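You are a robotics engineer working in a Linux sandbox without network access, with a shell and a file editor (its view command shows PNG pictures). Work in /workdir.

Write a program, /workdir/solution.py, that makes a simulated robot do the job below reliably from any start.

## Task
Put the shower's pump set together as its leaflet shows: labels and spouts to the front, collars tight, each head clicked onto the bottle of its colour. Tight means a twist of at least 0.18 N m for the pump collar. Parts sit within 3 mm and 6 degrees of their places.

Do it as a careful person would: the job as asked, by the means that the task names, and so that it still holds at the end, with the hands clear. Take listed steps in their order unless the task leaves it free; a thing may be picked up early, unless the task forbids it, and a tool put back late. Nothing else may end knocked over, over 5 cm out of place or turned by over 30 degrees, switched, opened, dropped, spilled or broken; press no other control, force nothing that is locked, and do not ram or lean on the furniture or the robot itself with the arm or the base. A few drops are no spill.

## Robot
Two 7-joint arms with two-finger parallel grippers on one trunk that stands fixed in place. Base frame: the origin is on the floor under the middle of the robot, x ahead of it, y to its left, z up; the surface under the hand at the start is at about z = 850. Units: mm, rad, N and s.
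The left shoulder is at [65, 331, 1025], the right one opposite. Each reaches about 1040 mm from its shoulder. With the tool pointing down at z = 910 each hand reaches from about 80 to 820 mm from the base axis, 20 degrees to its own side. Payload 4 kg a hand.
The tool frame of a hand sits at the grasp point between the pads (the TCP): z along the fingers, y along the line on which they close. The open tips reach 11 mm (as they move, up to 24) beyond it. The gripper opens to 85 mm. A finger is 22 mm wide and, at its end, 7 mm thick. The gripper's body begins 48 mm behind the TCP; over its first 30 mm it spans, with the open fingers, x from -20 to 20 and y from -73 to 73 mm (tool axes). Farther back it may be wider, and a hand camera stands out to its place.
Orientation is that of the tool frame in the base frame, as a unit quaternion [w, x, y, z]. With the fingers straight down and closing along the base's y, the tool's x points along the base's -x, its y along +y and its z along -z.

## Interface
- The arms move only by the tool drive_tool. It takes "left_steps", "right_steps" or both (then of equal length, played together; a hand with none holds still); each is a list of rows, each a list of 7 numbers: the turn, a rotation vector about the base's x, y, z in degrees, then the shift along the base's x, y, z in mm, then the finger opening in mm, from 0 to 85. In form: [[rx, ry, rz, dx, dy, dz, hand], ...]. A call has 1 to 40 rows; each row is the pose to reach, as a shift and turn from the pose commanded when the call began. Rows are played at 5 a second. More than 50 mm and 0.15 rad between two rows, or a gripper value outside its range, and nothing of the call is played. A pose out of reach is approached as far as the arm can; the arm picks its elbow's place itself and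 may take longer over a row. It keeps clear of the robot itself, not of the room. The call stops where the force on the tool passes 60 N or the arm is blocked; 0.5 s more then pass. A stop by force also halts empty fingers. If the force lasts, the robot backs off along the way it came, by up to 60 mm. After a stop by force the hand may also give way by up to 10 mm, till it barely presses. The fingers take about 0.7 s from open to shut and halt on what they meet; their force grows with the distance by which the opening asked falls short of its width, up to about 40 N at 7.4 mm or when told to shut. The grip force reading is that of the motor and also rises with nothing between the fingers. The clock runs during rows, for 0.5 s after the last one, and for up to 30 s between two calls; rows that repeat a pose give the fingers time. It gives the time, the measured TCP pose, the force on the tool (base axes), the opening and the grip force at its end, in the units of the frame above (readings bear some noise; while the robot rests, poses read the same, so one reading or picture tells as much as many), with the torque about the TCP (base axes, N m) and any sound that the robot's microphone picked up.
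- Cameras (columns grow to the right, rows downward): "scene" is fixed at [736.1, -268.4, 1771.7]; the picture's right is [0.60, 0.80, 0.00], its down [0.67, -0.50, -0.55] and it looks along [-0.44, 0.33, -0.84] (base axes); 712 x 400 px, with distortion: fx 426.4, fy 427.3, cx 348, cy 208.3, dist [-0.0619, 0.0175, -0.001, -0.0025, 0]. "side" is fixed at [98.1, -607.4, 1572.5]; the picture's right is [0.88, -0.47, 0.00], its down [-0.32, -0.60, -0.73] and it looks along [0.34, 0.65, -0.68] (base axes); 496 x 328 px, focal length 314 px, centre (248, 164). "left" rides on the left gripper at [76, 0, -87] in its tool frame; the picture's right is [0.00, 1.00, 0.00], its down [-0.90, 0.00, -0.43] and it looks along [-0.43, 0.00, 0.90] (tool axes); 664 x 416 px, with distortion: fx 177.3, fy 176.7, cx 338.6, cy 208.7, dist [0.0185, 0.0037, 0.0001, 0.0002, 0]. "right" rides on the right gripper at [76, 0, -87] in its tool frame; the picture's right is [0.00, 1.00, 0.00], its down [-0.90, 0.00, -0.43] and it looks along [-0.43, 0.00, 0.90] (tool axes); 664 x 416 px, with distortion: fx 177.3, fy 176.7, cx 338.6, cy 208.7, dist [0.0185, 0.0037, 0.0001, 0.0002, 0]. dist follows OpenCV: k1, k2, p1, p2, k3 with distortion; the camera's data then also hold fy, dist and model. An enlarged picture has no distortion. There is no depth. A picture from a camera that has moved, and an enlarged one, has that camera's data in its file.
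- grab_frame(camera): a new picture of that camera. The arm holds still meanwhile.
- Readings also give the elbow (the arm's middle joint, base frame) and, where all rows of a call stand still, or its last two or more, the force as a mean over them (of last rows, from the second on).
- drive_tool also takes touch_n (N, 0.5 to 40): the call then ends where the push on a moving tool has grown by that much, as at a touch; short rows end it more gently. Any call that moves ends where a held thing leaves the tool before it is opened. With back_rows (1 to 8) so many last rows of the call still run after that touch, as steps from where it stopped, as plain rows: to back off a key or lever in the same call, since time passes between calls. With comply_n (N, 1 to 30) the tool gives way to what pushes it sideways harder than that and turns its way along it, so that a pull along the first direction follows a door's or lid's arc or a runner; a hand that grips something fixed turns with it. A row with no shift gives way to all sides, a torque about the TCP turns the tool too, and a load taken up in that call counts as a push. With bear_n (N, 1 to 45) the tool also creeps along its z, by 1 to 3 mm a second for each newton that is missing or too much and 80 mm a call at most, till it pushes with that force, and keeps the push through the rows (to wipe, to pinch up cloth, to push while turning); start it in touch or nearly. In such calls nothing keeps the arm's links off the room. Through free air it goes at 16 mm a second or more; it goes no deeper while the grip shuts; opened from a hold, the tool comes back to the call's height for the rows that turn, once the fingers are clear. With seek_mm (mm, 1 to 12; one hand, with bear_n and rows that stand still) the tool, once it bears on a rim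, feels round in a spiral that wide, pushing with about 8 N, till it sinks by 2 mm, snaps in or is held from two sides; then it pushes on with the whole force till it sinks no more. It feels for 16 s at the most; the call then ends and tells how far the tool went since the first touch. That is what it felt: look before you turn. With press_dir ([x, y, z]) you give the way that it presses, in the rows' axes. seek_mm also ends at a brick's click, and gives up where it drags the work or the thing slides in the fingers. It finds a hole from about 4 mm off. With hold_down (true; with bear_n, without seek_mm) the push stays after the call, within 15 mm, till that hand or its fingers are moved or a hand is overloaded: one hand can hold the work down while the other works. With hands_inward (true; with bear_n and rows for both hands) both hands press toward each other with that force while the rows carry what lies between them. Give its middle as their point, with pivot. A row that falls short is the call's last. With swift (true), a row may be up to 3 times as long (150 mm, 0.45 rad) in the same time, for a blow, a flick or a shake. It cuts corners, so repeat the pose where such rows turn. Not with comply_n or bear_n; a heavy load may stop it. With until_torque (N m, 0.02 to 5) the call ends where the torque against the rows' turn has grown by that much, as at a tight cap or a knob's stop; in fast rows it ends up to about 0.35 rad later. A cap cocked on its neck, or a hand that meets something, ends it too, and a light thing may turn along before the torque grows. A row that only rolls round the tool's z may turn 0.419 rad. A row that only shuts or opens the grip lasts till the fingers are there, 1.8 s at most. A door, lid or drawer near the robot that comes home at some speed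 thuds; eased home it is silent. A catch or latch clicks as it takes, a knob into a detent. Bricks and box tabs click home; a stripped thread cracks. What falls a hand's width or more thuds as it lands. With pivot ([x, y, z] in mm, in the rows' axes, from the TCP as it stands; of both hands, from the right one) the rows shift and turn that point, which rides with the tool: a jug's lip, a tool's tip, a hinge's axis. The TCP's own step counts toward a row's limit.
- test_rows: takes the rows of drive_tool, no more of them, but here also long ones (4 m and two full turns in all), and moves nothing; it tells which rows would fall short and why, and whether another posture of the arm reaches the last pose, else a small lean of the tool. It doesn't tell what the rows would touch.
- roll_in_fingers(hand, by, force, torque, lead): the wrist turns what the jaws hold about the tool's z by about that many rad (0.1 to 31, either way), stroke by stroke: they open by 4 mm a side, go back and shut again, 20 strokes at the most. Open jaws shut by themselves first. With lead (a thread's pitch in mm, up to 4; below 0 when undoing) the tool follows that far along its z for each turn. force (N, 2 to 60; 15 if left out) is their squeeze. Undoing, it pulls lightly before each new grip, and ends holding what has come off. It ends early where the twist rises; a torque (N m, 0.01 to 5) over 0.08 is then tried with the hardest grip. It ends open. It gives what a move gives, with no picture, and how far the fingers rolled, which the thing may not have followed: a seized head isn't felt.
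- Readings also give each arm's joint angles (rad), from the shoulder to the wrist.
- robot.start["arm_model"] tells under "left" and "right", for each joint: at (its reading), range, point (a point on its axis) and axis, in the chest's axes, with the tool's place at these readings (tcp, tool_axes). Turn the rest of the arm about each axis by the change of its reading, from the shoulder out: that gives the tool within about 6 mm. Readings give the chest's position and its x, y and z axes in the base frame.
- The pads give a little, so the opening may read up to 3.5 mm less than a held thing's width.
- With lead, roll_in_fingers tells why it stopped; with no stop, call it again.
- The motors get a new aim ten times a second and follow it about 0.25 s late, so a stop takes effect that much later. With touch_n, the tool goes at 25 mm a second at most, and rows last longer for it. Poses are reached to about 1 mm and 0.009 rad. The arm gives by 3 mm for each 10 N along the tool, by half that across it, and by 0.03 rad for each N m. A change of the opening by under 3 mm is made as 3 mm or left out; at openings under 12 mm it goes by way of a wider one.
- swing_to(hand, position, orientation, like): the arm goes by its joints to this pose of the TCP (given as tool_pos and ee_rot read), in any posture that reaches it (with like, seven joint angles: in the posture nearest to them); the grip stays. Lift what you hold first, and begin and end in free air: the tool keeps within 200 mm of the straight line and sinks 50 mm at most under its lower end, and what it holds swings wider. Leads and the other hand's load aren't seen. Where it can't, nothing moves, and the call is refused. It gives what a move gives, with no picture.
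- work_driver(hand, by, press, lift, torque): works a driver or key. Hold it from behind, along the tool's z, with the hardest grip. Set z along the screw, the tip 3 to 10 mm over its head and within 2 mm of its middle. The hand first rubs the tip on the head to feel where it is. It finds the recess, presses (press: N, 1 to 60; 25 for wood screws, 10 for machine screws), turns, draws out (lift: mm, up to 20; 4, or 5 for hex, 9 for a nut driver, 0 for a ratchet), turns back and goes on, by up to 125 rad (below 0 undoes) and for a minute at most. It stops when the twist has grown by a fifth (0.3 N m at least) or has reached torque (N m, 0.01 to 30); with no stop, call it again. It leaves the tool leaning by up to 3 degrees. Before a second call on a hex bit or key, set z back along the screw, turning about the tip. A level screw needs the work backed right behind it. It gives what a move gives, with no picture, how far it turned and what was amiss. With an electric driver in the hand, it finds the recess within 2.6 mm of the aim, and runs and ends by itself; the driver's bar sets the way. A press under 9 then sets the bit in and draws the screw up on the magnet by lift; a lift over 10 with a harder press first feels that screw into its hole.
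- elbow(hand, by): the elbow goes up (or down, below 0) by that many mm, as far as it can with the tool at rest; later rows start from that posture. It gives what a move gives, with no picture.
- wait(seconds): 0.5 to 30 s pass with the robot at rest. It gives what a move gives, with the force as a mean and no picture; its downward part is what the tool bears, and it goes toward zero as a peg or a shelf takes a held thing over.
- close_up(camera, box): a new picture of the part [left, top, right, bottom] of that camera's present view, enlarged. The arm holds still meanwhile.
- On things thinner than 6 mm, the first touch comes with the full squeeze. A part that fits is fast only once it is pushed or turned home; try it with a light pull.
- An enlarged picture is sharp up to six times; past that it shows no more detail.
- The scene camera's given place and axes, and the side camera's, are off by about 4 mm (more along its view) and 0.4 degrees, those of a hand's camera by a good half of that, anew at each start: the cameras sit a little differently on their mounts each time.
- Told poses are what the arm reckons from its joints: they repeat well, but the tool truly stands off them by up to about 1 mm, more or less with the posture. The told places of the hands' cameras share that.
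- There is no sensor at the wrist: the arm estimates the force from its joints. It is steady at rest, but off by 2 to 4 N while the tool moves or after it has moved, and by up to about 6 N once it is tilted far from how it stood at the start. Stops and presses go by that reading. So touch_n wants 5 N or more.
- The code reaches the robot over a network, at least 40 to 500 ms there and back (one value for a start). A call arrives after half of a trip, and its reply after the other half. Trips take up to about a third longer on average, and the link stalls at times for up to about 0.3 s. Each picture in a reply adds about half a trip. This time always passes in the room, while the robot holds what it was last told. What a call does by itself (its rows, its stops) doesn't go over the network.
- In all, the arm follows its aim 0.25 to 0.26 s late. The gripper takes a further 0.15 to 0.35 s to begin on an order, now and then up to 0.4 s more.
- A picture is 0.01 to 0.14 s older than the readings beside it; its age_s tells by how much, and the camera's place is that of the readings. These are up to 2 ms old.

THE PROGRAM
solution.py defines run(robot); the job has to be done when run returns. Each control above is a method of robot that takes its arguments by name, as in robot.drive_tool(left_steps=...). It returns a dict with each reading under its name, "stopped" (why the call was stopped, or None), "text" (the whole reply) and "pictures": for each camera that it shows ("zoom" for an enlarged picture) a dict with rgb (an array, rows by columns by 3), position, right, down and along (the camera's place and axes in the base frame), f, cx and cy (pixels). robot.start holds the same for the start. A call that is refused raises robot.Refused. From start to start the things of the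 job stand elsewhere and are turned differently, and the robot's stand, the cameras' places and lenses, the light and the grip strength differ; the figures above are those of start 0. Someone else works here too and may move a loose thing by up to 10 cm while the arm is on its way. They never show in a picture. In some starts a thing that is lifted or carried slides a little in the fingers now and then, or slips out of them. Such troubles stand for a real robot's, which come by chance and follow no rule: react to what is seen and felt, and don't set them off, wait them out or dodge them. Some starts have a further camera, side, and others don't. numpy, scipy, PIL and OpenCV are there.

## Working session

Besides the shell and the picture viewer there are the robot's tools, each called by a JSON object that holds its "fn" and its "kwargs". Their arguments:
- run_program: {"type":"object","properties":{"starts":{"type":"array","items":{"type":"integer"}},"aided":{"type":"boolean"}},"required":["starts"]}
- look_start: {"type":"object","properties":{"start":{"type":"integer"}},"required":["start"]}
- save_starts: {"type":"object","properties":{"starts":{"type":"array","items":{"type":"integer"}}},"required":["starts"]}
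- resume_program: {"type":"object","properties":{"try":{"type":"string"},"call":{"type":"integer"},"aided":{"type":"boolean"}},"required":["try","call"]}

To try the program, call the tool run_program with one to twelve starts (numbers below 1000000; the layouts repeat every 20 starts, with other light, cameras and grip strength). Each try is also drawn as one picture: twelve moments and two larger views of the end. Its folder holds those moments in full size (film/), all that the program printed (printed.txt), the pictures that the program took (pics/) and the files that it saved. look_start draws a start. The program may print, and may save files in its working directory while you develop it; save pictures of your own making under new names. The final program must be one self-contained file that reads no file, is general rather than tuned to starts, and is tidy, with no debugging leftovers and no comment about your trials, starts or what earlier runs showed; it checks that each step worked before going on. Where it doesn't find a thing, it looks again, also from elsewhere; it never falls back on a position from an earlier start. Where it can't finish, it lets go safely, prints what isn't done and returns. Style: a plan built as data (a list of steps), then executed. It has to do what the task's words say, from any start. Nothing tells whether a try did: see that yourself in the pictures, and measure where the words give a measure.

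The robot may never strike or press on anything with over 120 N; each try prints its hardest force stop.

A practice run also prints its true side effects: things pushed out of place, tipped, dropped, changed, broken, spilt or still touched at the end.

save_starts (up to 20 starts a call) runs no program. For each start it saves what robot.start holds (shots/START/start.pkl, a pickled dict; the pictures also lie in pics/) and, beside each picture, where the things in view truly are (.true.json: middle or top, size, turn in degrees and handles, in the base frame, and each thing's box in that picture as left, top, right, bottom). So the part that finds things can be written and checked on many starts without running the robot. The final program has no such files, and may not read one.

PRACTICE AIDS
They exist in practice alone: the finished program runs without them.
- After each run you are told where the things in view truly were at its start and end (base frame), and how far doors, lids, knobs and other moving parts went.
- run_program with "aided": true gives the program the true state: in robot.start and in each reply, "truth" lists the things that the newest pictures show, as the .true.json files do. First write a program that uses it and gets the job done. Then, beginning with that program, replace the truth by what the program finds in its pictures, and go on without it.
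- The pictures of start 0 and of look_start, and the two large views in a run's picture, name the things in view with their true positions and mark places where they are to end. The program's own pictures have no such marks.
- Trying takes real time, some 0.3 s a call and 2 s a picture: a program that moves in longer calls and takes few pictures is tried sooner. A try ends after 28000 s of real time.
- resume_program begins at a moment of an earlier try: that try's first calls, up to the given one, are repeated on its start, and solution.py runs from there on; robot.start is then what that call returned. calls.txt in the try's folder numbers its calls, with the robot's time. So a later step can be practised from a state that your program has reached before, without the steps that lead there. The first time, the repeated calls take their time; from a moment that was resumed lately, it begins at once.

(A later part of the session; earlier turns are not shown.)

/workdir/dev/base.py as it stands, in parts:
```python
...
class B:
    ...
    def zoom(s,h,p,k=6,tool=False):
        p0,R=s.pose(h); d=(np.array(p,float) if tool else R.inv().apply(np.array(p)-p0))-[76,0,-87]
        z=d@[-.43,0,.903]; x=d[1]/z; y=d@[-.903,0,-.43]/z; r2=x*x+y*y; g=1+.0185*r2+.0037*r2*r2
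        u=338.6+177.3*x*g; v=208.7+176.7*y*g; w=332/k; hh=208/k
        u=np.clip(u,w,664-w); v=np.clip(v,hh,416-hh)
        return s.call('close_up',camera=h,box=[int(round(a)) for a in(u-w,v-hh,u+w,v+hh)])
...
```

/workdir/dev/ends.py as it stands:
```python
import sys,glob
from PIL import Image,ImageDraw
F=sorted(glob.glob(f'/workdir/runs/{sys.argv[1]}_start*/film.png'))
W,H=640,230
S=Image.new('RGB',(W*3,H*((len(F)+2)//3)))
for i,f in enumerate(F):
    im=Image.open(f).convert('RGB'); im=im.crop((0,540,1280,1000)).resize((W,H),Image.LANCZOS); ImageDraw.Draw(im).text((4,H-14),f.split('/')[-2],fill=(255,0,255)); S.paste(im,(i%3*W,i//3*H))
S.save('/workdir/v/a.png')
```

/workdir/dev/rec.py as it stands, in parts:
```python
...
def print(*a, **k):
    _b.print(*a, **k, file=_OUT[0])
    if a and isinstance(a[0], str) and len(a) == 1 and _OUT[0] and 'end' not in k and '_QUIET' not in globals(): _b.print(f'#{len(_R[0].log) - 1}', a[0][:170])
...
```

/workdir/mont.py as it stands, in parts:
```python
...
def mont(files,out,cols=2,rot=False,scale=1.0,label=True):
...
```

{"fn": "run_program", "kwargs": {"starts": [240,241,242,243,244,245,246,247,248,249], "aided": false}}

```text
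start 240: the program ran to its end; ended at 2431 s after 1453 calls; force stops 0; side effects: none; picture: runs/056_start240/film.png
truly, at the start (base frame, mm): shower caddy base middle [408.0, 69.0, 872.0], turned -96.0 degrees; pump barrel middle [350.0, 302.0, 910.0], turned -89.0 degrees; pump spring middle [404.0, -328.0, 866.0], turned 162.0 degrees; pump piston middle [361.0, -289.0, 877.0], turned -56.0 degrees; empty shampoo bottle middle [431.0, 394.0, 912.0], turned -89.0 degrees; pump barrel middle [349.0, 365.0, 910.0], turned -89.0 degrees; pump spring middle [261.0, -326.0, 866.0], turned -31.0 degrees; pump piston middle [276.0, -167.0, 877.0], turned 28.0 degrees; empty conditioner bottle middle [430.0, 480.0, 912.0], turned -89.0 degrees; pump barrel middle [349.0, 427.0, 910.0], turned -89.0 degrees; pump spring middle [295.0, -106.0, 866.0], turned 29.0 degrees; pump piston middle [215.0, -104.0, 872.0], turned 8.0 degrees; empty body wash bottle middle [432.0, 308.0, 912.0], turned -89.0 degrees; refill funnel middle [285.0, 191.0, 878.0], turned 48.0 degrees; bottle brush middle [270.0, 412.0, 908.0], turned -89.0 degrees; pump collar middle [364.0, -120.0, 865.0], turned -90.0 degrees
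truly, at the end (base frame, mm): shower caddy base middle [408.0, 69.0, 872.0], turned -96.0 degrees; pump barrel middle [425.0, -9.0, 929.0], turned -91.0 degrees; pump spring middle [425.0, -9.0, 957.0], turned 165.0 degrees; pump piston middle [450.0, 140.0, 894.0], turned -49.0 degrees; empty shampoo bottle middle [440.0, 141.0, 925.0], turned -96.0 degrees; pump barrel middle [432.0, 66.0, 929.0], turned -84.0 degrees; pump spring middle [432.0, 65.0, 957.0], turned -21.0 degrees; pump piston middle [276.0, -167.0, 877.0], turned 28.0 degrees; empty conditioner bottle middle [432.0, 66.0, 925.0], turned -96.0 degrees; pump barrel middle [495.0, 187.0, 858.0], turned -7.0 degrees; pump spring middle [455.0, 134.0, 878.0], turned -180.0 degrees; pump piston middle [215.0, -104.0, 872.0], turned 8.0 degrees; empty body wash bottle middle [425.0, -10.0, 925.0], turned -95.0 degrees; refill funnel middle [285.0, 191.0, 878.0], turned 48.0 degrees; bottle brush middle [271.0, 411.0, 908.0], turned -90.0 degrees; pump collar middle [364.0, -120.0, 865.0], turned -90.0 degrees
Could not yet insert the barrel of the orange bottle: the left arm was stopped: stopped in row 9 (left hand): the held thing left the tool; the commanded pose is now the measured one.
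Could not yet insert the spring of the green bottle: the spring is no longer where it was.
Could not yet insert the piston of the orange bottle: the piston does not show in its place.
Could not yet insert the piston of the orange bottle: the piston was not found.
Could not yet insert the piston of the orange bottle: the piston was not found.
Could not yet insert the piston of the orange bottle: the piston was not found.
Could not yet insert the piston of the orange bottle: the piston was not found.
Could not yet insert the piston of the orange bottle: the piston was not found.
Could not yet insert the piston of the orange bottle: the piston was not found.
Could not yet insert the piston of the orange bottle: the piston was not found.
Could not yet insert the piston of the orange bottle: the piston was not found.
Could not yet insert the piston of the orange bottle: the piston was not found.
Could not yet insert the piston of the orange bottle: the piston was not found.
Could not yet insert the piston of the orange bottle: the piston was not found.
Could not insert the piston of the orange bottle. Not done: insert the piston of the orange bottle; settle the piston of the orange bottle; insert the piston of the green bottle; settle the piston of the green bottle; insert the piston of the blue bottle; settle the piston of the blue bottle; insert the collar of the orange bottle; tighten the collar of the orange bottle; insert the collar of the green bottle; tighten the collar of the green bottle; insert the collar of the blue bottle; tighten the collar of the blue bottle; insert the orange head of the orange bottle; straighten the orange head of the orange bottle; click the orange head of the orange bottle; insert the green head of the green bottle; straighten the green head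 of the green bottle; click the green head of the green bottle; insert the blue head of the blue bottle; straighten the blue head of the blue bottle; click the blue head of the blue bottle; insert the brush; settle the brush; insert the funnel; settle the funnel.

start 241: the program ran to its end; ended at 1268 s after 572 calls; force stops 0; side effects: none; picture: runs/056_start241/film.png
truly, at the start (base frame, mm): shower caddy base middle [370.0, 72.0, 872.0], turned -90.0 degrees; pump barrel middle [351.0, 249.0, 910.0], turned -90.0 degrees; pump spring middle [235.0, -147.0, 866.0], turned 173.0 degrees; pump piston middle [217.0, -202.0, 872.0], turned -136.0 degrees; empty shampoo bottle middle [432.0, 340.0, 912.0], turned -90.0 degrees; pump barrel middle [350.0, 311.0, 910.0], turned -90.0 degrees; pump spring middle [320.0, -243.0, 866.0], turned 66.0 degrees; pump piston middle [270.0, -328.0, 877.0], turned 138.0 degrees; empty conditioner bottle middle [432.0, 426.0, 912.0], turned -90.0 degrees; pump barrel middle [351.0, 375.0, 910.0], turned -90.0 degrees; pump spring middle [430.0, -399.0, 861.0], turned -158.0 degrees; pump piston middle [318.0, -347.0, 877.0], turned 26.0 degrees; empty body wash bottle middle [415.0, 255.0, 912.0], turned -164.0 degrees; refill funnel middle [237.0, 147.0, 878.0], turned -36.0 degrees; bottle brush middle [272.0, 360.0, 908.0], turned -90.0 degrees; pump collar middle [364.0, -170.0, 865.0], turned -90.0 degrees
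truly, at the end (base frame, mm): shower caddy base middle [370.0, 72.0, 872.0], turned -90.0 degrees; pump barrel middle [394.0, 149.0, 929.0], turned -92.0 degrees; pump spring middle [394.0, 73.0, 957.0], turned 138.0 degrees; pump piston middle [394.0, -4.0, 990.0], turned -129.0 degrees; empty shampoo bottle middle [394.0, 149.0, 925.0], turned -89.0 degrees; pump barrel middle [394.0, 73.0, 929.0], turned -91.0 degrees; pump spring middle [394.0, 149.0, 957.0], turned 133.0 degrees; pump piston middle [394.0, 73.0, 989.0], turned 119.0 degrees; empty conditioner bottle middle [394.0, 73.0, 925.0], turned -89.0 degrees; pump barrel middle [394.0, -4.0, 929.0], turned -89.0 degrees; pump spring middle [395.0, -4.0, 957.0], turned 178.0 degrees; pump piston middle [394.0, 149.0, 989.0], turned 28.0 degrees; empty body wash bottle middle [394.0, -3.0, 925.0], turned -90.0 degrees; refill funnel middle [336.0, 113.0, 896.0], turned -37.0 degrees; bottle brush middle [335.0, 27.0, 921.0], turned -172.0 degrees; pump collar middle [394.0, 149.0, 981.0], turned 71.0 degrees

start 242: the program ran to its end; ended at 1190 s after 573 calls; force stops 0; side effects: none; picture: runs/056_start242/film.png
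truly, at the start (base frame, mm): shower caddy base middle [352.0, -48.0, 872.0], turned -18.0 degrees; pump barrel middle [351.0, 197.0, 910.0], turned -89.0 degrees; pump spring middle [313.0, -287.0, 866.0], turned 2.0 degrees; pump piston middle [216.0, -206.0, 872.0], turned -102.0 degrees; empty shampoo bottle middle [430.0, 290.0, 912.0], turned -89.0 degrees; pump barrel middle [349.0, 261.0, 910.0], turned -89.0 degrees; pump spring middle [264.0, -377.0, 866.0], turned 172.0 degrees; pump piston middle [318.0, -405.0, 877.0], turned 153.0 degrees; empty conditioner bottle middle [429.0, 376.0, 912.0], turned -89.0 degrees; pump barrel middle [349.0, 323.0, 910.0], turned -89.0 degrees; pump spring middle [264.0, -287.0, 866.0], turned 82.0 degrees; pump piston middle [406.0, -425.0, 877.0], turned 78.0 degrees; empty body wash bottle middle [432.0, 204.0, 912.0], turned -89.0 degrees; refill funnel middle [210.0, 298.0, 878.0], turned -69.0 degrees; bottle brush middle [270.0, 307.0, 908.0], turned -89.0 degrees; pump collar middle [364.0, -220.0, 865.0], turned -90.0 degrees
truly, at the end (base frame, mm): shower caddy base middle [352.0, -48.0, 872.0], turned -18.0 degrees; pump barrel middle [360.0, -26.0, 929.0], turned -92.0 degrees; pump spring middle [286.0, -2.0, 957.0], turned -6.0 degrees; pump piston middle [432.0, -49.0, 989.0], turned -101.0 degrees; empty shampoo bottle middle [287.0, -1.0, 925.0], turned -18.0 degrees; pump barrel middle [287.0, -1.0, 929.0], turned -89.0 degrees; pump spring middle [432.0, -48.0, 957.0], turned 155.0 degrees; pump piston middle [287.0, -1.0, 989.0], turned 144.0 degrees; empty conditioner bottle middle [360.0, -25.0, 925.0], turned -18.0 degrees; pump barrel middle [432.0, -48.0, 929.0], turned -91.0 degrees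; pump spring middle [360.0, -25.0, 957.0], turned 76.0 degrees; pump piston middle [360.0, -25.0, 990.0], turned 73.0 degrees; empty body wash bottle middle [432.0, -48.0, 925.0], turned -17.0 degrees; refill funnel middle [304.0, -68.0, 896.0], turned -167.0 degrees; bottle brush middle [384.0, -95.0, 921.0], turned -83.0 degrees; pump collar middle [287.0, -1.0, 981.0], turned 76.0 degrees

start 243: the program ran to its end; ended at 1344 s after 633 calls; force stops 0; side effects: none; picture: runs/056_start243/film.png
truly, at the start (base frame, mm): shower caddy base middle [447.0, 134.0, 872.0], turned -18.0 degrees; pump barrel middle [450.0, 299.0, 910.0], turned -90.0 degrees; pump spring middle [319.0, -79.0, 861.0], turned 146.0 degrees; pump piston middle [374.0, -208.0, 877.0], turned -23.0 degrees; empty shampoo bottle middle [532.0, 390.0, 912.0], turned -90.0 degrees; pump barrel middle [450.0, 361.0, 910.0], turned -90.0 degrees; pump spring middle [585.0, -182.0, 861.0], turned 23.0 degrees; pump piston middle [401.0, -70.0, 872.0], turned -150.0 degrees; empty conditioner bottle middle [532.0, 476.0, 912.0], turned -90.0 degrees; pump barrel middle [451.0, 425.0, 910.0], turned -90.0 degrees; pump spring middle [389.0, -291.0, 866.0], turned 51.0 degrees; pump piston middle [469.0, -311.0, 877.0], turned 33.0 degrees; empty body wash bottle middle [532.0, 304.0, 912.0], turned -90.0 degrees; refill funnel middle [320.0, 370.0, 878.0], turned -114.0 degrees; bottle brush middle [372.0, 410.0, 908.0], turned -90.0 degrees; pump collar middle [464.0, -120.0, 865.0], turned -90.0 degrees
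truly, at the end (base frame, mm): shower caddy base middle [447.0, 134.0, 872.0], turned -18.0 degrees; pump barrel middle [454.0, 158.0, 929.0], turned -71.0 degrees; pump spring middle [527.0, 134.0, 957.0], turned 140.0 degrees; pump piston middle [527.0, 134.0, 990.0], turned -20.0 degrees; empty shampoo bottle middle [382.0, 180.0, 925.0], turned -18.0 degrees; pump barrel middle [382.0, 180.0, 929.0], turned -89.0 degrees; pump spring middle [454.0, 157.0, 957.0], turned 17.0 degrees; pump piston middle [382.0, 180.0, 990.0], turned -149.0 degrees; empty conditioner bottle middle [454.0, 157.0, 925.0], turned -18.0 degrees; pump barrel middle [527.0, 134.0, 929.0], turned -83.0 degrees; pump spring middle [382.0, 180.0, 957.0], turned 45.0 degrees; pump piston middle [454.0, 157.0, 989.0], turned 35.0 degrees; empty body wash bottle middle [527.0, 134.0, 925.0], turned -18.0 degrees; refill funnel middle [399.0, 114.0, 896.0], turned -26.0 degrees; bottle brush middle [479.0, 88.0, 921.0], turned -94.0 degrees; pump collar middle [382.0, 180.0, 981.0], turned 72.0 degrees

start 244: the program ran to its end; ended at 1527 s after 613 calls; force stops 0; side effects: none; picture: runs/056_start244/film.png
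truly, at the start (base frame, mm): shower caddy base middle [396.0, -57.0, 872.0], turned -45.0 degrees; pump barrel middle [401.0, 149.0, 910.0], turned -90.0 degrees; pump spring middle [534.0, -337.0, 861.0], turned 41.0 degrees; pump piston middle [314.0, -438.0, 877.0], turned -62.0 degrees; empty shampoo bottle middle [482.0, 240.0, 912.0], turned -90.0 degrees; pump barrel middle [400.0, 212.0, 910.0], turned -90.0 degrees; pump spring middle [456.0, -222.0, 861.0], turned 137.0 degrees; pump piston middle [346.0, -249.0, 877.0], turned -141.0 degrees; empty conditioner bottle middle [482.0, 326.0, 912.0], turned -90.0 degrees; pump barrel middle [401.0, 275.0, 910.0], turned -90.0 degrees; pump spring middle [506.0, -448.0, 866.0], turned -99.0 degrees; pump piston middle [369.0, -425.0, 877.0], turned -55.0 degrees; empty body wash bottle middle [482.0, 154.0, 912.0], turned -90.0 degrees; refill funnel middle [283.0, 163.0, 883.0], turned -15.0 degrees; bottle brush middle [322.0, 260.0, 908.0], turned -90.0 degrees; pump collar middle [413.0, -255.0, 865.0], turned 31.0 degrees
truly, at the end (base frame, mm): shower caddy base middle [396.0, -57.0, 872.0], turned -45.0 degrees; pump barrel middle [414.0, -40.0, 929.0], turned -85.0 degrees; pump spring middle [414.0, -41.0, 957.0], turned 62.0 degrees; pump piston middle [360.0, 14.0, 989.0], turned -62.0 degrees; empty shampoo bottle middle [360.0, 14.0, 925.0], turned -44.0 degrees; pump barrel middle [360.0, 14.0, 929.0], turned -91.0 degrees; pump spring middle [467.0, -95.0, 957.0], turned 121.0 degrees; pump piston middle [414.0, -41.0, 990.0], turned -137.0 degrees; empty conditioner bottle middle [414.0, -40.0, 925.0], turned -44.0 degrees; pump barrel middle [467.0, -94.0, 929.0], turned -87.0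 degrees; pump spring middle [359.0, 14.0, 957.0], turned -111.0 degrees; pump piston middle [467.0, -95.0, 989.0], turned -56.0 degrees; empty body wash bottle middle [467.0, -94.0, 925.0], turned -44.0 degrees; refill funnel middle [344.0, -53.0, 896.0], turned 20.0 degrees; bottle brush middle [404.0, -113.0, 921.0], turned -114.0 degrees; pump collar middle [467.0, -94.0, 981.0], turned 96.0 degrees

start 245: the program ran to its end; ended at 1402 s after 653 calls; force stops 0; side effects: none; picture: runs/056_start245/film.png
truly, at the start (base frame, mm): shower caddy base middle [454.0, 54.0, 872.0], turned -106.0 degrees; pump barrel middle [453.0, 255.0, 910.0], turned -88.0 degrees; pump spring middle [334.0, -310.0, 866.0], turned -126.0 degrees; pump piston middle [419.0, -121.0, 872.0], turned 53.0 degrees; empty shampoo bottle middle [531.0, 349.0, 912.0], turned -88.0 degrees; pump barrel middle [450.0, 319.0, 910.0], turned -88.0 degrees; pump spring middle [376.0, -306.0, 866.0], turned 25.0 degrees; pump piston middle [584.0, -193.0, 872.0], turned -53.0 degrees; empty conditioner bottle middle [528.0, 435.0, 912.0], turned -88.0 degrees; pump barrel middle [449.0, 380.0, 910.0], turned -88.0 degrees; pump spring middle [394.0, -256.0, 866.0], turned -165.0 degrees; pump piston middle [468.0, -396.0, 872.0], turned 176.0 degrees; empty body wash bottle middle [534.0, 263.0, 912.0], turned -88.0 degrees; refill funnel middle [315.0, 68.0, 878.0], turned -31.0 degrees; bottle brush middle [371.0, 363.0, 908.0], turned -88.0 degrees; pump collar middle [464.0, -170.0, 865.0], turned -90.0 degrees
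truly, at the end (base frame, mm): shower caddy base middle [454.0, 54.0, 872.0], turned -106.0 degrees; pump barrel middle [478.0, 48.0, 929.0], turned -90.0 degrees; pump spring middle [477.0, 48.0, 957.0], turned -153.0 degrees; pump piston middle [498.0, 120.0, 989.0], turned 51.0 degrees; empty shampoo bottle middle [498.0, 120.0, 925.0], turned -105.0 degrees; pump barrel middle [498.0, 120.0, 929.0], turned -91.0 degrees; pump spring middle [456.0, -25.0, 957.0], turned 148.0 degrees; pump piston middle [478.0, 48.0, 990.0], turned -61.0 degrees; empty conditioner bottle middle [477.0, 48.0, 925.0], turned -106.0 degrees; pump barrel middle [456.0, -25.0, 929.0], turned -108.0 degrees; pump spring middle [498.0, 120.0, 957.0], turned -108.0 degrees; pump piston middle [456.0, -25.0, 989.0], turned 178.0 degrees; empty body wash bottle middle [456.0, -25.0, 925.0], turned -106.0 degrees; refill funnel middle [432.0, 103.0, 896.0], turned -27.0 degrees; bottle brush middle [409.0, 21.0, 921.0], turned -171.0 degrees; pump collar middle [498.0, 120.0, 981.0], turned 70.0 degrees
Could not yet insert the spring of the blue bottle: the right arm was stopped: stopped in row 3 (right hand): the held thing left the tool; the commanded pose is now the measured one.
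Could not yet insert the spring of the blue bottle: the spring is no longer where it was.

start 246: the program ran to its end; ended at 1288 s after 615 calls; force stops 0; side effects: none; picture: runs/056_start246/film.png
truly, at the start (base frame, mm): shower caddy base middle [396.0, -24.0, 872.0], turned -161.0 degrees; pump barrel middle [401.0, 149.0, 910.0], turned -90.0 degrees; pump spring middle [307.0, -306.0, 866.0], turned -179.0 degrees; pump piston middle [332.0, -474.0, 877.0], turned 83.0 degrees; empty shampoo bottle middle [482.0, 240.0, 912.0], turned -90.0 degrees; pump barrel middle [400.0, 212.0, 910.0], turned -90.0 degrees; pump spring middle [369.0, -221.0, 861.0], turned 21.0 degrees; pump piston middle [437.0, -454.0, 877.0], turned -104.0 degrees; empty conditioner bottle middle [467.0, 321.0, 912.0], turned -31.0 degrees; pump barrel middle [401.0, 275.0, 910.0], turned -90.0 degrees; pump spring middle [490.0, -386.0, 866.0], turned -140.0 degrees; pump piston middle [285.0, -471.0, 877.0], turned -66.0 degrees; empty body wash bottle middle [482.0, 154.0, 912.0], turned -90.0 degrees; refill funnel middle [321.0, 146.0, 883.0], turned -52.0 degrees; bottle brush middle [322.0, 260.0, 908.0], turned -90.0 degrees; pump collar middle [414.0, -270.0, 865.0], turned -90.0 degrees
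truly, at the end (base frame, mm): shower caddy base middle [396.0, -24.0, 872.0], turned -161.0 degrees; pump barrel middle [404.0, -47.0, 929.0], turned -95.0 degrees; pump spring middle [404.0, -48.0, 957.0], turned 178.0 degrees; pump piston middle [476.0, -22.0, 989.0], turned 80.0 degrees; empty shampoo bottle middle [477.0, -22.0, 925.0], turned -161.0 degrees; pump barrel middle [476.0, -23.0, 929.0], turned -94.0 degrees; pump spring middle [332.0, -70.0, 957.0], turned 5.0 degrees; pump piston middle [405.0, -47.0, 990.0], turned -104.0 degrees; empty conditioner bottle middle [405.0, -47.0, 925.0], turned -161.0 degrees; pump barrel middle [332.0, -70.0, 929.0], turned -91.0 degrees; pump spring middle [477.0, -22.0, 957.0], turned -95.0 degrees; pump piston middle [332.0, -70.0, 989.0], turned -93.0 degrees; empty body wash bottle middle [332.0, -70.0, 925.0], turned -161.0 degrees; refill funnel middle [423.0, 21.0, 896.0], turned -116.0 degrees; bottle brush middle [343.0, -6.0, 921.0], turned -49.0 degrees; pump collar middle [477.0, -22.0, 981.0], turned 58.0 degrees

start 247: the program ran to its end; ended at 1248 s after 560 calls; force stops 0; side effects: none; picture: runs/056_start247/film.png
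truly, at the start (base frame, mm): shower caddy base middle [375.0, 54.0, 872.0], turned 56.0 degrees; pump barrel middle [351.0, 249.0, 910.0], turned -90.0 degrees; pump spring middle [301.0, -256.0, 866.0], turned -90.0 degrees; pump piston middle [271.0, -322.0, 877.0], turned 28.0 degrees; empty shampoo bottle middle [432.0, 340.0, 912.0], turned -90.0 degrees; pump barrel middle [350.0, 311.0, 910.0], turned -90.0 degrees; pump spring middle [327.0, -120.0, 861.0], turned 87.0 degrees; pump piston middle [277.0, -388.0, 877.0], turned 143.0 degrees; empty conditioner bottle middle [432.0, 426.0, 912.0], turned -90.0 degrees; pump barrel middle [351.0, 375.0, 910.0], turned -90.0 degrees; pump spring middle [277.0, -226.0, 866.0], turned 129.0 degrees; pump piston middle [292.0, -352.0, 877.0], turned -48.0 degrees; empty body wash bottle middle [432.0, 254.0, 912.0], turned -90.0 degrees; refill funnel middle [206.0, 203.0, 878.0], turned -48.0 degrees; bottle brush middle [272.0, 360.0, 908.0], turned -90.0 degrees; pump collar middle [361.0, -180.0, 865.0], turned -88.0 degrees
truly, at the end (base frame, mm): shower caddy base middle [375.0, 54.0, 872.0], turned 56.0 degrees; pump barrel middle [397.0, 131.0, 929.0], turned -91.0 degrees; pump spring middle [313.0, 5.0, 957.0], turned -176.0 degrees; pump piston middle [397.0, 131.0, 989.0], turned 33.0 degrees; empty shampoo bottle middle [313.0, 5.0, 925.0], turned 56.0 degrees; pump barrel middle [313.0, 5.0, 929.0], turned -93.0 degrees; pump spring middle [397.0, 131.0, 957.0], turned -59.0 degrees; pump piston middle [355.0, 68.0, 990.0], turned 142.0 degrees; empty conditioner bottle middle [355.0, 68.0, 925.0], turned 57.0 degrees; pump barrel middle [355.0, 68.0, 929.0], turned -95.0 degrees; pump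 spring middle [355.0, 68.0, 957.0], turned 145.0 degrees; pump piston middle [313.0, 5.0, 990.0], turned -48.0 degrees; empty body wash bottle middle [397.0, 131.0, 925.0], turned 58.0 degrees; refill funnel middle [381.0, 1.0, 896.0], turned -67.0 degrees; bottle brush middle [428.0, 73.0, 921.0], turned -6.0 degrees; pump collar middle [313.0, 5.0, 981.0], turned 77.0 degrees

start 248: the program ran to its end; ended at 1704 s after 682 calls; force stops 0; side effects: none; picture: runs/056_start248/film.png
truly, at the start (base frame, mm): shower caddy base middle [378.0, -8.0, 872.0], turned 162.0 degrees; pump barrel middle [401.0, 199.0, 910.0], turned -90.0 degrees; pump spring middle [503.0, -405.0, 866.0], turned 161.0 degrees; pump piston middle [379.0, -398.0, 877.0], turned 42.0 degrees; empty shampoo bottle middle [482.0, 290.0, 912.0], turned -90.0 degrees; pump barrel middle [400.0, 261.0, 910.0], turned -90.0 degrees; pump spring middle [293.0, -364.0, 866.0], turned -59.0 degrees; pump piston middle [379.0, -269.0, 877.0], turned 83.0 degrees; empty conditioner bottle middle [482.0, 376.0, 912.0], turned -90.0 degrees; pump barrel middle [401.0, 325.0, 910.0], turned -90.0 degrees; pump spring middle [533.0, -257.0, 861.0], turned 78.0 degrees; pump piston middle [335.0, -285.0, 877.0], turned -44.0 degrees; empty body wash bottle middle [482.0, 204.0, 912.0], turned -90.0 degrees; refill funnel middle [304.0, 193.0, 883.0], turned 0.0 degrees; bottle brush middle [322.0, 310.0, 908.0], turned -90.0 degrees; pump collar middle [414.0, -220.0, 865.0], turned -90.0 degrees
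truly, at the end (base frame, mm): shower caddy base middle [378.0, -8.0, 872.0], turned 162.0 degrees; pump barrel middle [370.0, -31.0, 929.0], turned -89.0 degrees; pump spring middle [371.0, -30.0, 957.0], turned 179.0 degrees; pump piston middle [442.0, -55.0, 989.0], turned 42.0 degrees; empty shampoo bottle middle [442.0, -55.0, 925.0], turned 163.0 degrees; pump barrel middle [442.0, -56.0, 929.0], turned -85.0 degrees; pump spring middle [299.0, -7.0, 957.0], turned -51.0 degrees; pump piston middle [371.0, -31.0, 989.0], turned 85.0 degrees; empty conditioner bottle middle [370.0, -31.0, 925.0], turned 163.0 degrees; pump barrel middle [298.0, -7.0, 929.0], turned -88.0 degrees; pump spring middle [442.0, -56.0, 957.0], turned 69.0 degrees; pump piston middle [299.0, -7.0, 989.0], turned -41.0 degrees; empty body wash bottle middle [298.0, -7.0, 925.0], turned 162.0 degrees; refill funnel middle [426.0, 11.0, 896.0], turned -98.0 degrees; bottle brush middle [346.0, 37.0, 921.0], turned -92.0 degrees; pump collar middle [442.0, -55.0, 981.0], turned 72.0 degrees
Could not yet insert the collar of the green bottle: the collar is no longer where it was.
Could not yet insert the collar of the blue bottle: the right arm was stopped: stopped in row 3 (right hand): the held thing left the tool; the commanded pose is now the measured one.
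Could not yet insert the orange head of the orange bottle: the right arm was stopped: stopped in row 7 (right hand): the held thing left the tool; the commanded pose is now the measured one.

start 249: the program ran to its end; ended at 1441 s after 591 calls; force stops 0; side effects: none; picture: runs/056_start249/film.png
truly, at the start (base frame, mm): shower caddy base middle [381.0, -3.0, 872.0], turned 78.0 degrees; pump barrel middle [351.0, 199.0, 910.0], turned -90.0 degrees; pump spring middle [243.0, -181.0, 861.0], turned 167.0 degrees; pump piston middle [323.0, -389.0, 877.0], turned 67.0 degrees; empty shampoo bottle middle [439.0, 303.0, 912.0], turned 99.0 degrees; pump barrel middle [350.0, 261.0, 910.0], turned -90.0 degrees; pump spring middle [287.0, -345.0, 866.0], turned -35.0 degrees; pump piston middle [216.0, -350.0, 872.0], turned -1.0 degrees; empty conditioner bottle middle [432.0, 376.0, 912.0], turned -90.0 degrees; pump barrel middle [351.0, 325.0, 910.0], turned -90.0 degrees; pump spring middle [461.0, -427.0, 866.0], turned 161.0 degrees; pump piston middle [296.0, -401.0, 877.0], turned -171.0 degrees; empty body wash bottle middle [432.0, 204.0, 912.0], turned -90.0 degrees; refill funnel middle [205.0, 194.0, 878.0], turned -83.0 degrees; bottle brush middle [272.0, 310.0, 908.0], turned -90.0 degrees; pump collar middle [369.0, -243.0, 865.0], turned -88.0 degrees
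truly, at the end (base frame, mm): shower caddy base middle [381.0, -3.0, 872.0], turned 78.0 degrees; pump barrel middle [358.0, 3.0, 929.0], turned -82.0 degrees; pump spring middle [374.0, 76.0, 957.0], turned 97.0 degrees; pump piston middle [342.0, -72.0, 990.0], turned 75.0 degrees; empty shampoo bottle middle [342.0, -72.0, 925.0], turned 79.0 degrees; pump barrel middle [342.0, -72.0, 929.0], turned -84.0 degrees; pump spring middle [357.0, 2.0, 957.0], turned -31.0 degrees; pump piston middle [374.0, 77.0, 989.0], turned -5.0 degrees; empty conditioner bottle middle [358.0, 2.0, 925.0], turned 78.0 degrees; pump barrel middle [374.0, 77.0, 929.0], turned -88.0 degrees; pump spring middle [343.0, -72.0, 957.0], turned 171.0 degrees; pump piston middle [358.0, 2.0, 990.0], turned -163.0 degrees; empty body wash bottle middle [374.0, 77.0, 925.0], turned 79.0 degrees; refill funnel middle [405.0, -50.0, 896.0], turned -102.0 degrees; bottle brush middle [423.0, 34.0, 921.0], turned -172.0 degrees; pump collar middle [342.0, -72.0, 981.0], turned 133.0 degrees
Could not yet tighten the collar of the orange bottle: the collar is not tight yet.
```

```bash
cd /workdir; cat runs/056_start240/calls.txt | sed -n 118,150p | cut -c1-200; ls runs/056_start240/pics | sed -n 1,70p | tr '\n' ' '
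```

```text
118 232.8 s close_up
119 236.1 s drive_tool
120 236.9 s drive_tool
121 237.8 s drive_tool
122 239.7 s drive_tool
123 241.2 s drive_tool
124 242.4 s drive_tool
125 242.6 s close_up
126 242.7 s close_up
127 245.8 s drive_tool
128 246.6 s drive_tool
129 247.4 s drive_tool
130 248.2 s drive_tool
131 249.0 s drive_tool
132 249.8 s drive_tool
133 251.6 s drive_tool
134 255.7 s drive_tool
135 257.3 s drive_tool
136 259.3 s drive_tool
137 259.4 s close_up
138 259.6 s close_up
139 264.9 s drive_tool
140 267.5 s drive_tool
141 267.6 s close_up
142 270.3 s drive_tool
143 271.9 s drive_tool
144 273.7 s drive_tool
145 275.6 s drive_tool
146 277.8 s drive_tool
147 279.0 s drive_tool
148 279.1 s close_up
149 279.3 s close_up
150 281.3 s drive_tool
000_left.json 000_left.png 000_right.json 000_right.png 000_scene.json 000_scene.png 000_side.json 000_side.png 012_zoom.json 012_zoom.png 013_zoom.json 013_zoom.png 014_zoom.json 014_zoom.png 015_zoom.json 015_zoom.png 022_zoom.json 022_zoom.png 023_zoom.json 023_zoom.png 027_zoom.json 027_zoom.png 028_zoom.json 028_zoom.png 031_zoom.json 031_zoom.png 032_zoom.json 032_zoom.png 035_zoom.json 035_zoom.png 039_zoom.json 039_zoom.png 040_zoom.json 040_zoom.png 044_zoom.json 044_zoom.png 045_zoom.json 045_zoom.png 047_zoom.json 047_zoom.png 048_zoom.json 048_zoom.png 051_zoom.json 051_zoom.png 053_zoom.json 053_zoom.png 054_zoom.json 054_zoom.png 058_zoom.json 058_zoom.png 059_zoom.json 059_zoom.png 062_zoom.json 062_zoom.png 063_zoom.json 063_zoom.png 067_zoom.json 067_zoom.png 068_zoom.json 068_zoom.png 071_zoom.json 071_zoom.png 072_zoom.json 072_zoom.png 076_zoom.json 076_zoom.png 077_zoom.json 077_zoom.png 081_zoom.json 081_zoom.png 
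```

```bash
cd /workdir/dev && rm -f ../v/*.png; python ends.py 056; ls ../v
```

```text
a.png
```

View /workdir/v/a.png

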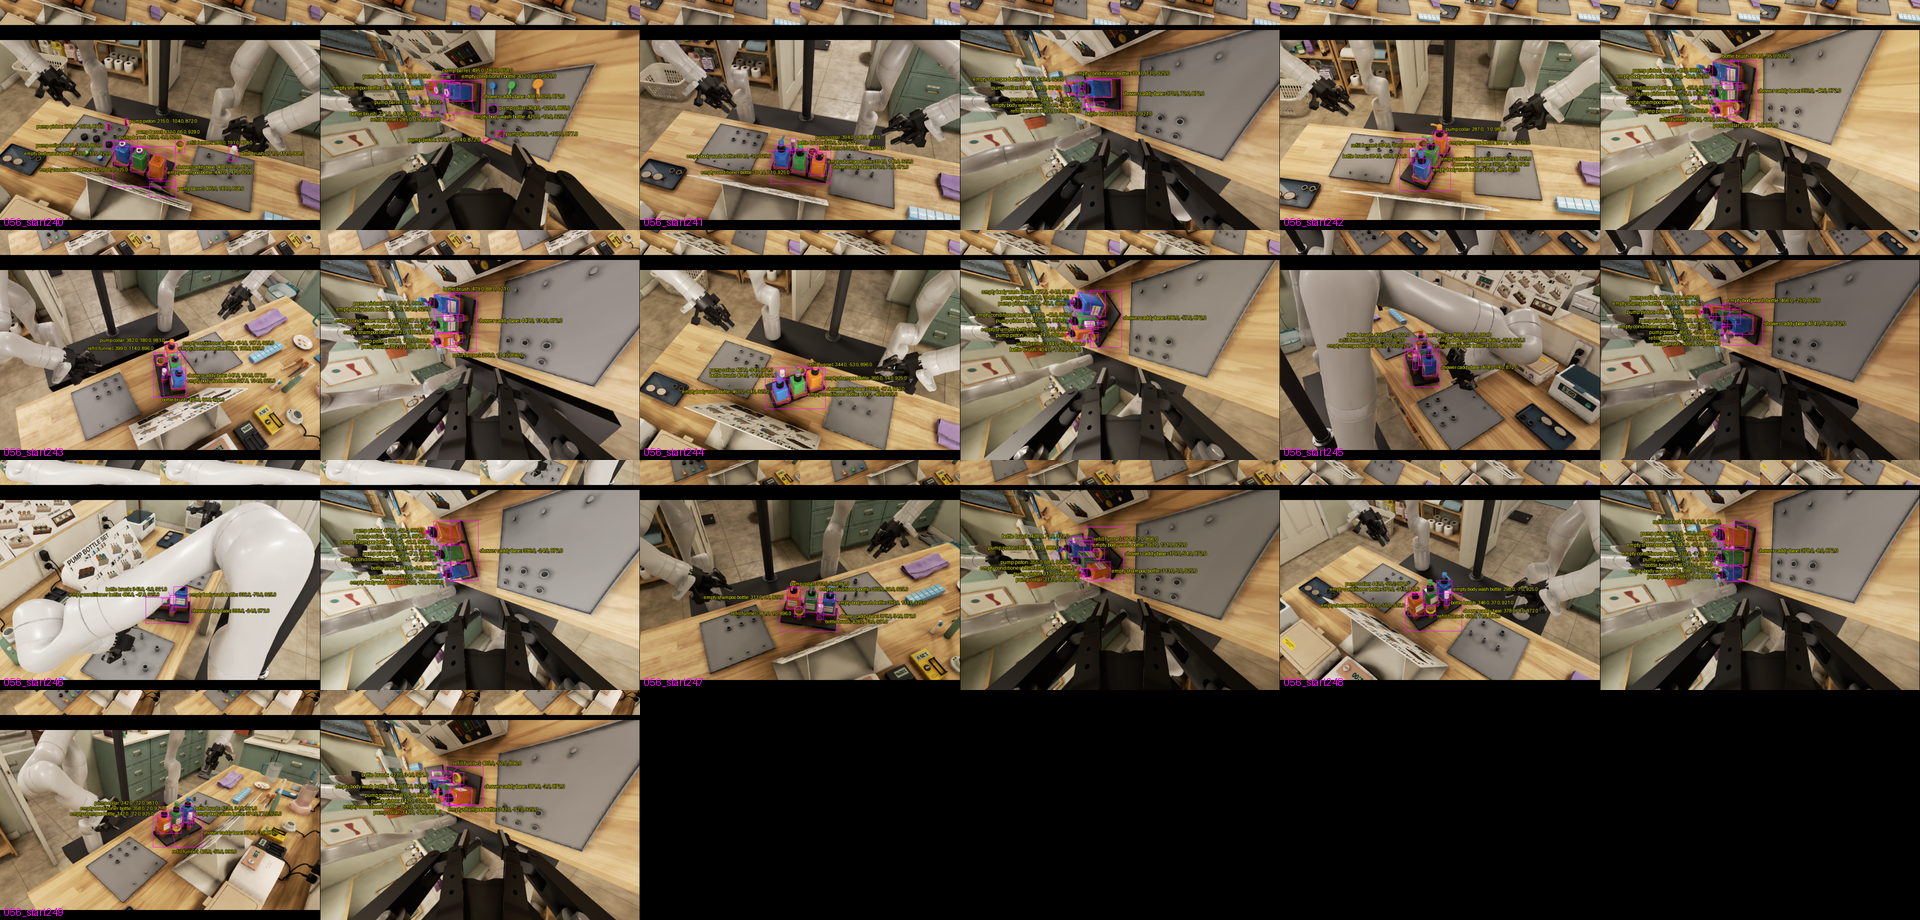

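```bash
cd /workdir && sed -n 140,215p runs/056_start240/calls.txt | awk '{printf "%s:%s:%s ", $1,$2,substr($4,1,5)}'; echo; cat dev/ends.py; cat mont.py; ls runs/056_start240/pics | grep json | sed -n 40,80p | tr '\n' ' '; cat runs/056_start240/pics/012_zoom.json
```

```text
140:267.5:drive 141:267.6:close 142:270.3:drive 143:271.9:drive 144:273.7:drive 145:275.6:drive 146:277.8:drive 147:279.0:drive 148:279.1:close 149:279.3:close 150:281.3:drive 151:288.5:drive 152:293.1:drive 153:296.7:drive 154:298.9:drive 155:300.7:drive 156:300.9:close 157:301.1:close 158:304.1:drive 159:306.8:drive 160:306.9:close 161:309.6:drive 162:311.6:drive 163:313.5:drive 164:315.4:drive 165:318.0:drive 166:318.1:close 167:318.3:close 168:323.5:drive 169:323.6:close 170:323.8:close 171:325.5:drive 172:326.3:drive 173:327.1:drive 174:327.9:drive 175:328.7:drive 176:329.5:drive 177:335.6:drive 178:337.2:drive 179:339.2:drive 180:339.3:close 181:339.5:close 182:342.8:drive 183:345.6:drive 184:345.7:close 185:348.4:drive 186:350.0:drive 187:351.9:drive 188:353.7:drive 189:356.7:drive 190:356.8:close 191:356.9:close 192:362.4:drive 193:362.5:close 194:362.7:close 195:364.3:drive 196:365.1:drive 197:365.9:drive 198:366.7:drive 199:367.6:drive 200:368.4:drive 201:374.4:drive 202:376.0:drive 203:378.0:drive 204:378.1:close 205:378.3:close 206:380.5:drive 207:383.7:drive 208:386.0:drive 209:387.4:drive 210:390.0:drive 211:390.1:close 212:393.1:drive 213:394.9:drive 214:396.7:drive 215:398.6:drive 
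import sys,glob
from PIL import Image,ImageDraw
F=sorted(glob.glob(f'/workdir/runs/{sys.argv[1]}_start*/film.png'))
W,H=640,230
S=Image.new('RGB',(W*3,H*((len(F)+2)//3)))
for i,f in enumerate(F):
    im=Image.open(f).convert('RGB'); im=im.crop((0,540,1280,1000)).resize((W,H),Image.LANCZOS); ImageDraw.Draw(im).text((4,H-14),f.split('/')[-2],fill=(255,0,255)); S.paste(im,(i%3*W,i//3*H))
S.save('/workdir/v/a.png')
import sys
from PIL import Image, ImageDraw
def mont(files,out,cols=2,rot=False,scale=1.0,label=True):
    ims=[Image.open(f).convert('RGB') if isinstance(f,str) else f for f in files]
    if rot: ims=[i.rotate(180) for i in ims]
    ims=[i.resize((int(i.width*scale),int(i.height*scale)),Image.LANCZOS) for i in ims]
    w=max(i.width for i in ims);h=max(i.height for i in ims)
    o=Image.new('RGB',(w*cols,h*((len(ims)+cols-1)//cols)))
    for k,i in enumerate(ims):
        if label and isinstance(files[k],str): ImageDraw.Draw(i).text((2,2),'/'.join(files[k].split('/')[-3:]),fill=(255,0,255))
        o.paste(i,(w*(k%cols),h*(k//cols)))
    o.save(out)
if __name__=='__main__':
    mont(sys.argv[5:],sys.argv[1],int(sys.argv[2]),sys.argv[3]=='1',float(sys.argv[4]))
1000_zoom.json 1003_zoom.json 1004_zoom.json 1008_zoom.json 1009_zoom.json 100_zoom.json 1014_zoom.json 1015_zoom.json 1018_zoom.json 1019_zoom.json 101_zoom.json 1022_zoom.json 1023_zoom.json 1029_zoom.json 1030_zoom.json 1033_zoom.json 1034_zoom.json 1037_zoom.json 1038_zoom.json 1041_zoom.json 1042_zoom.json 1045_zoom.json 1046_zoom.json 1049_zoom.json 1050_zoom.json 1052_zoom.json 1053_zoom.json 1056_zoom.json 1057_zoom.json 105_zoom.json 1060_zoom.json 1061_zoom.json 1065_zoom.json 1066_zoom.json 1070_zoom.json 1071_zoom.json 1075_zoom.json 1076_zoom.json 1080_zoom.json 1081_zoom.json 1084_zoom.json {"position":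 [474.9, 219.6, 1288.6], "right": [0.0025, -1.0, -0.0038], "down": [-0.9022, -0.0039, 0.4311], "along": [-0.4311, 0.0024, -0.9022], "f": 370.9, "cx": 198.4, "cy": 326.6, "age_s": 0.033}
```

```bash
cd /workdir && rm -f v/*.png; ls runs/056_start240/pics | grep -E "^1[3-9][0-9]_.*png" | tr '\n' ' '; python - <<'EOF'
from mont import mont
import glob,os
F={int(os.path.basename(f).split('_')[0]):f for f in glob.glob('runs/056_start240/pics/*zoom.png')}
K=[k for k in sorted(F) if 140<=k<=190]
print(K)
mont([F[k] for k in K[:9]],'v/a.png',3,False,0.6)
EOF
```

```text
131_zoom.png 138_zoom.png 139_zoom.png 142_zoom.png 143_zoom.png 150_zoom.png 151_zoom.png 164_zoom.png 165_zoom.png 168_zoom.png 176_zoom.png 177_zoom.png 185_zoom.png 186_zoom.png 190_zoom.png 196_zoom.png 197_zoom.png [142, 143, 150, 151, 164, 165, 168, 176, 177, 185, 186, 190]
```

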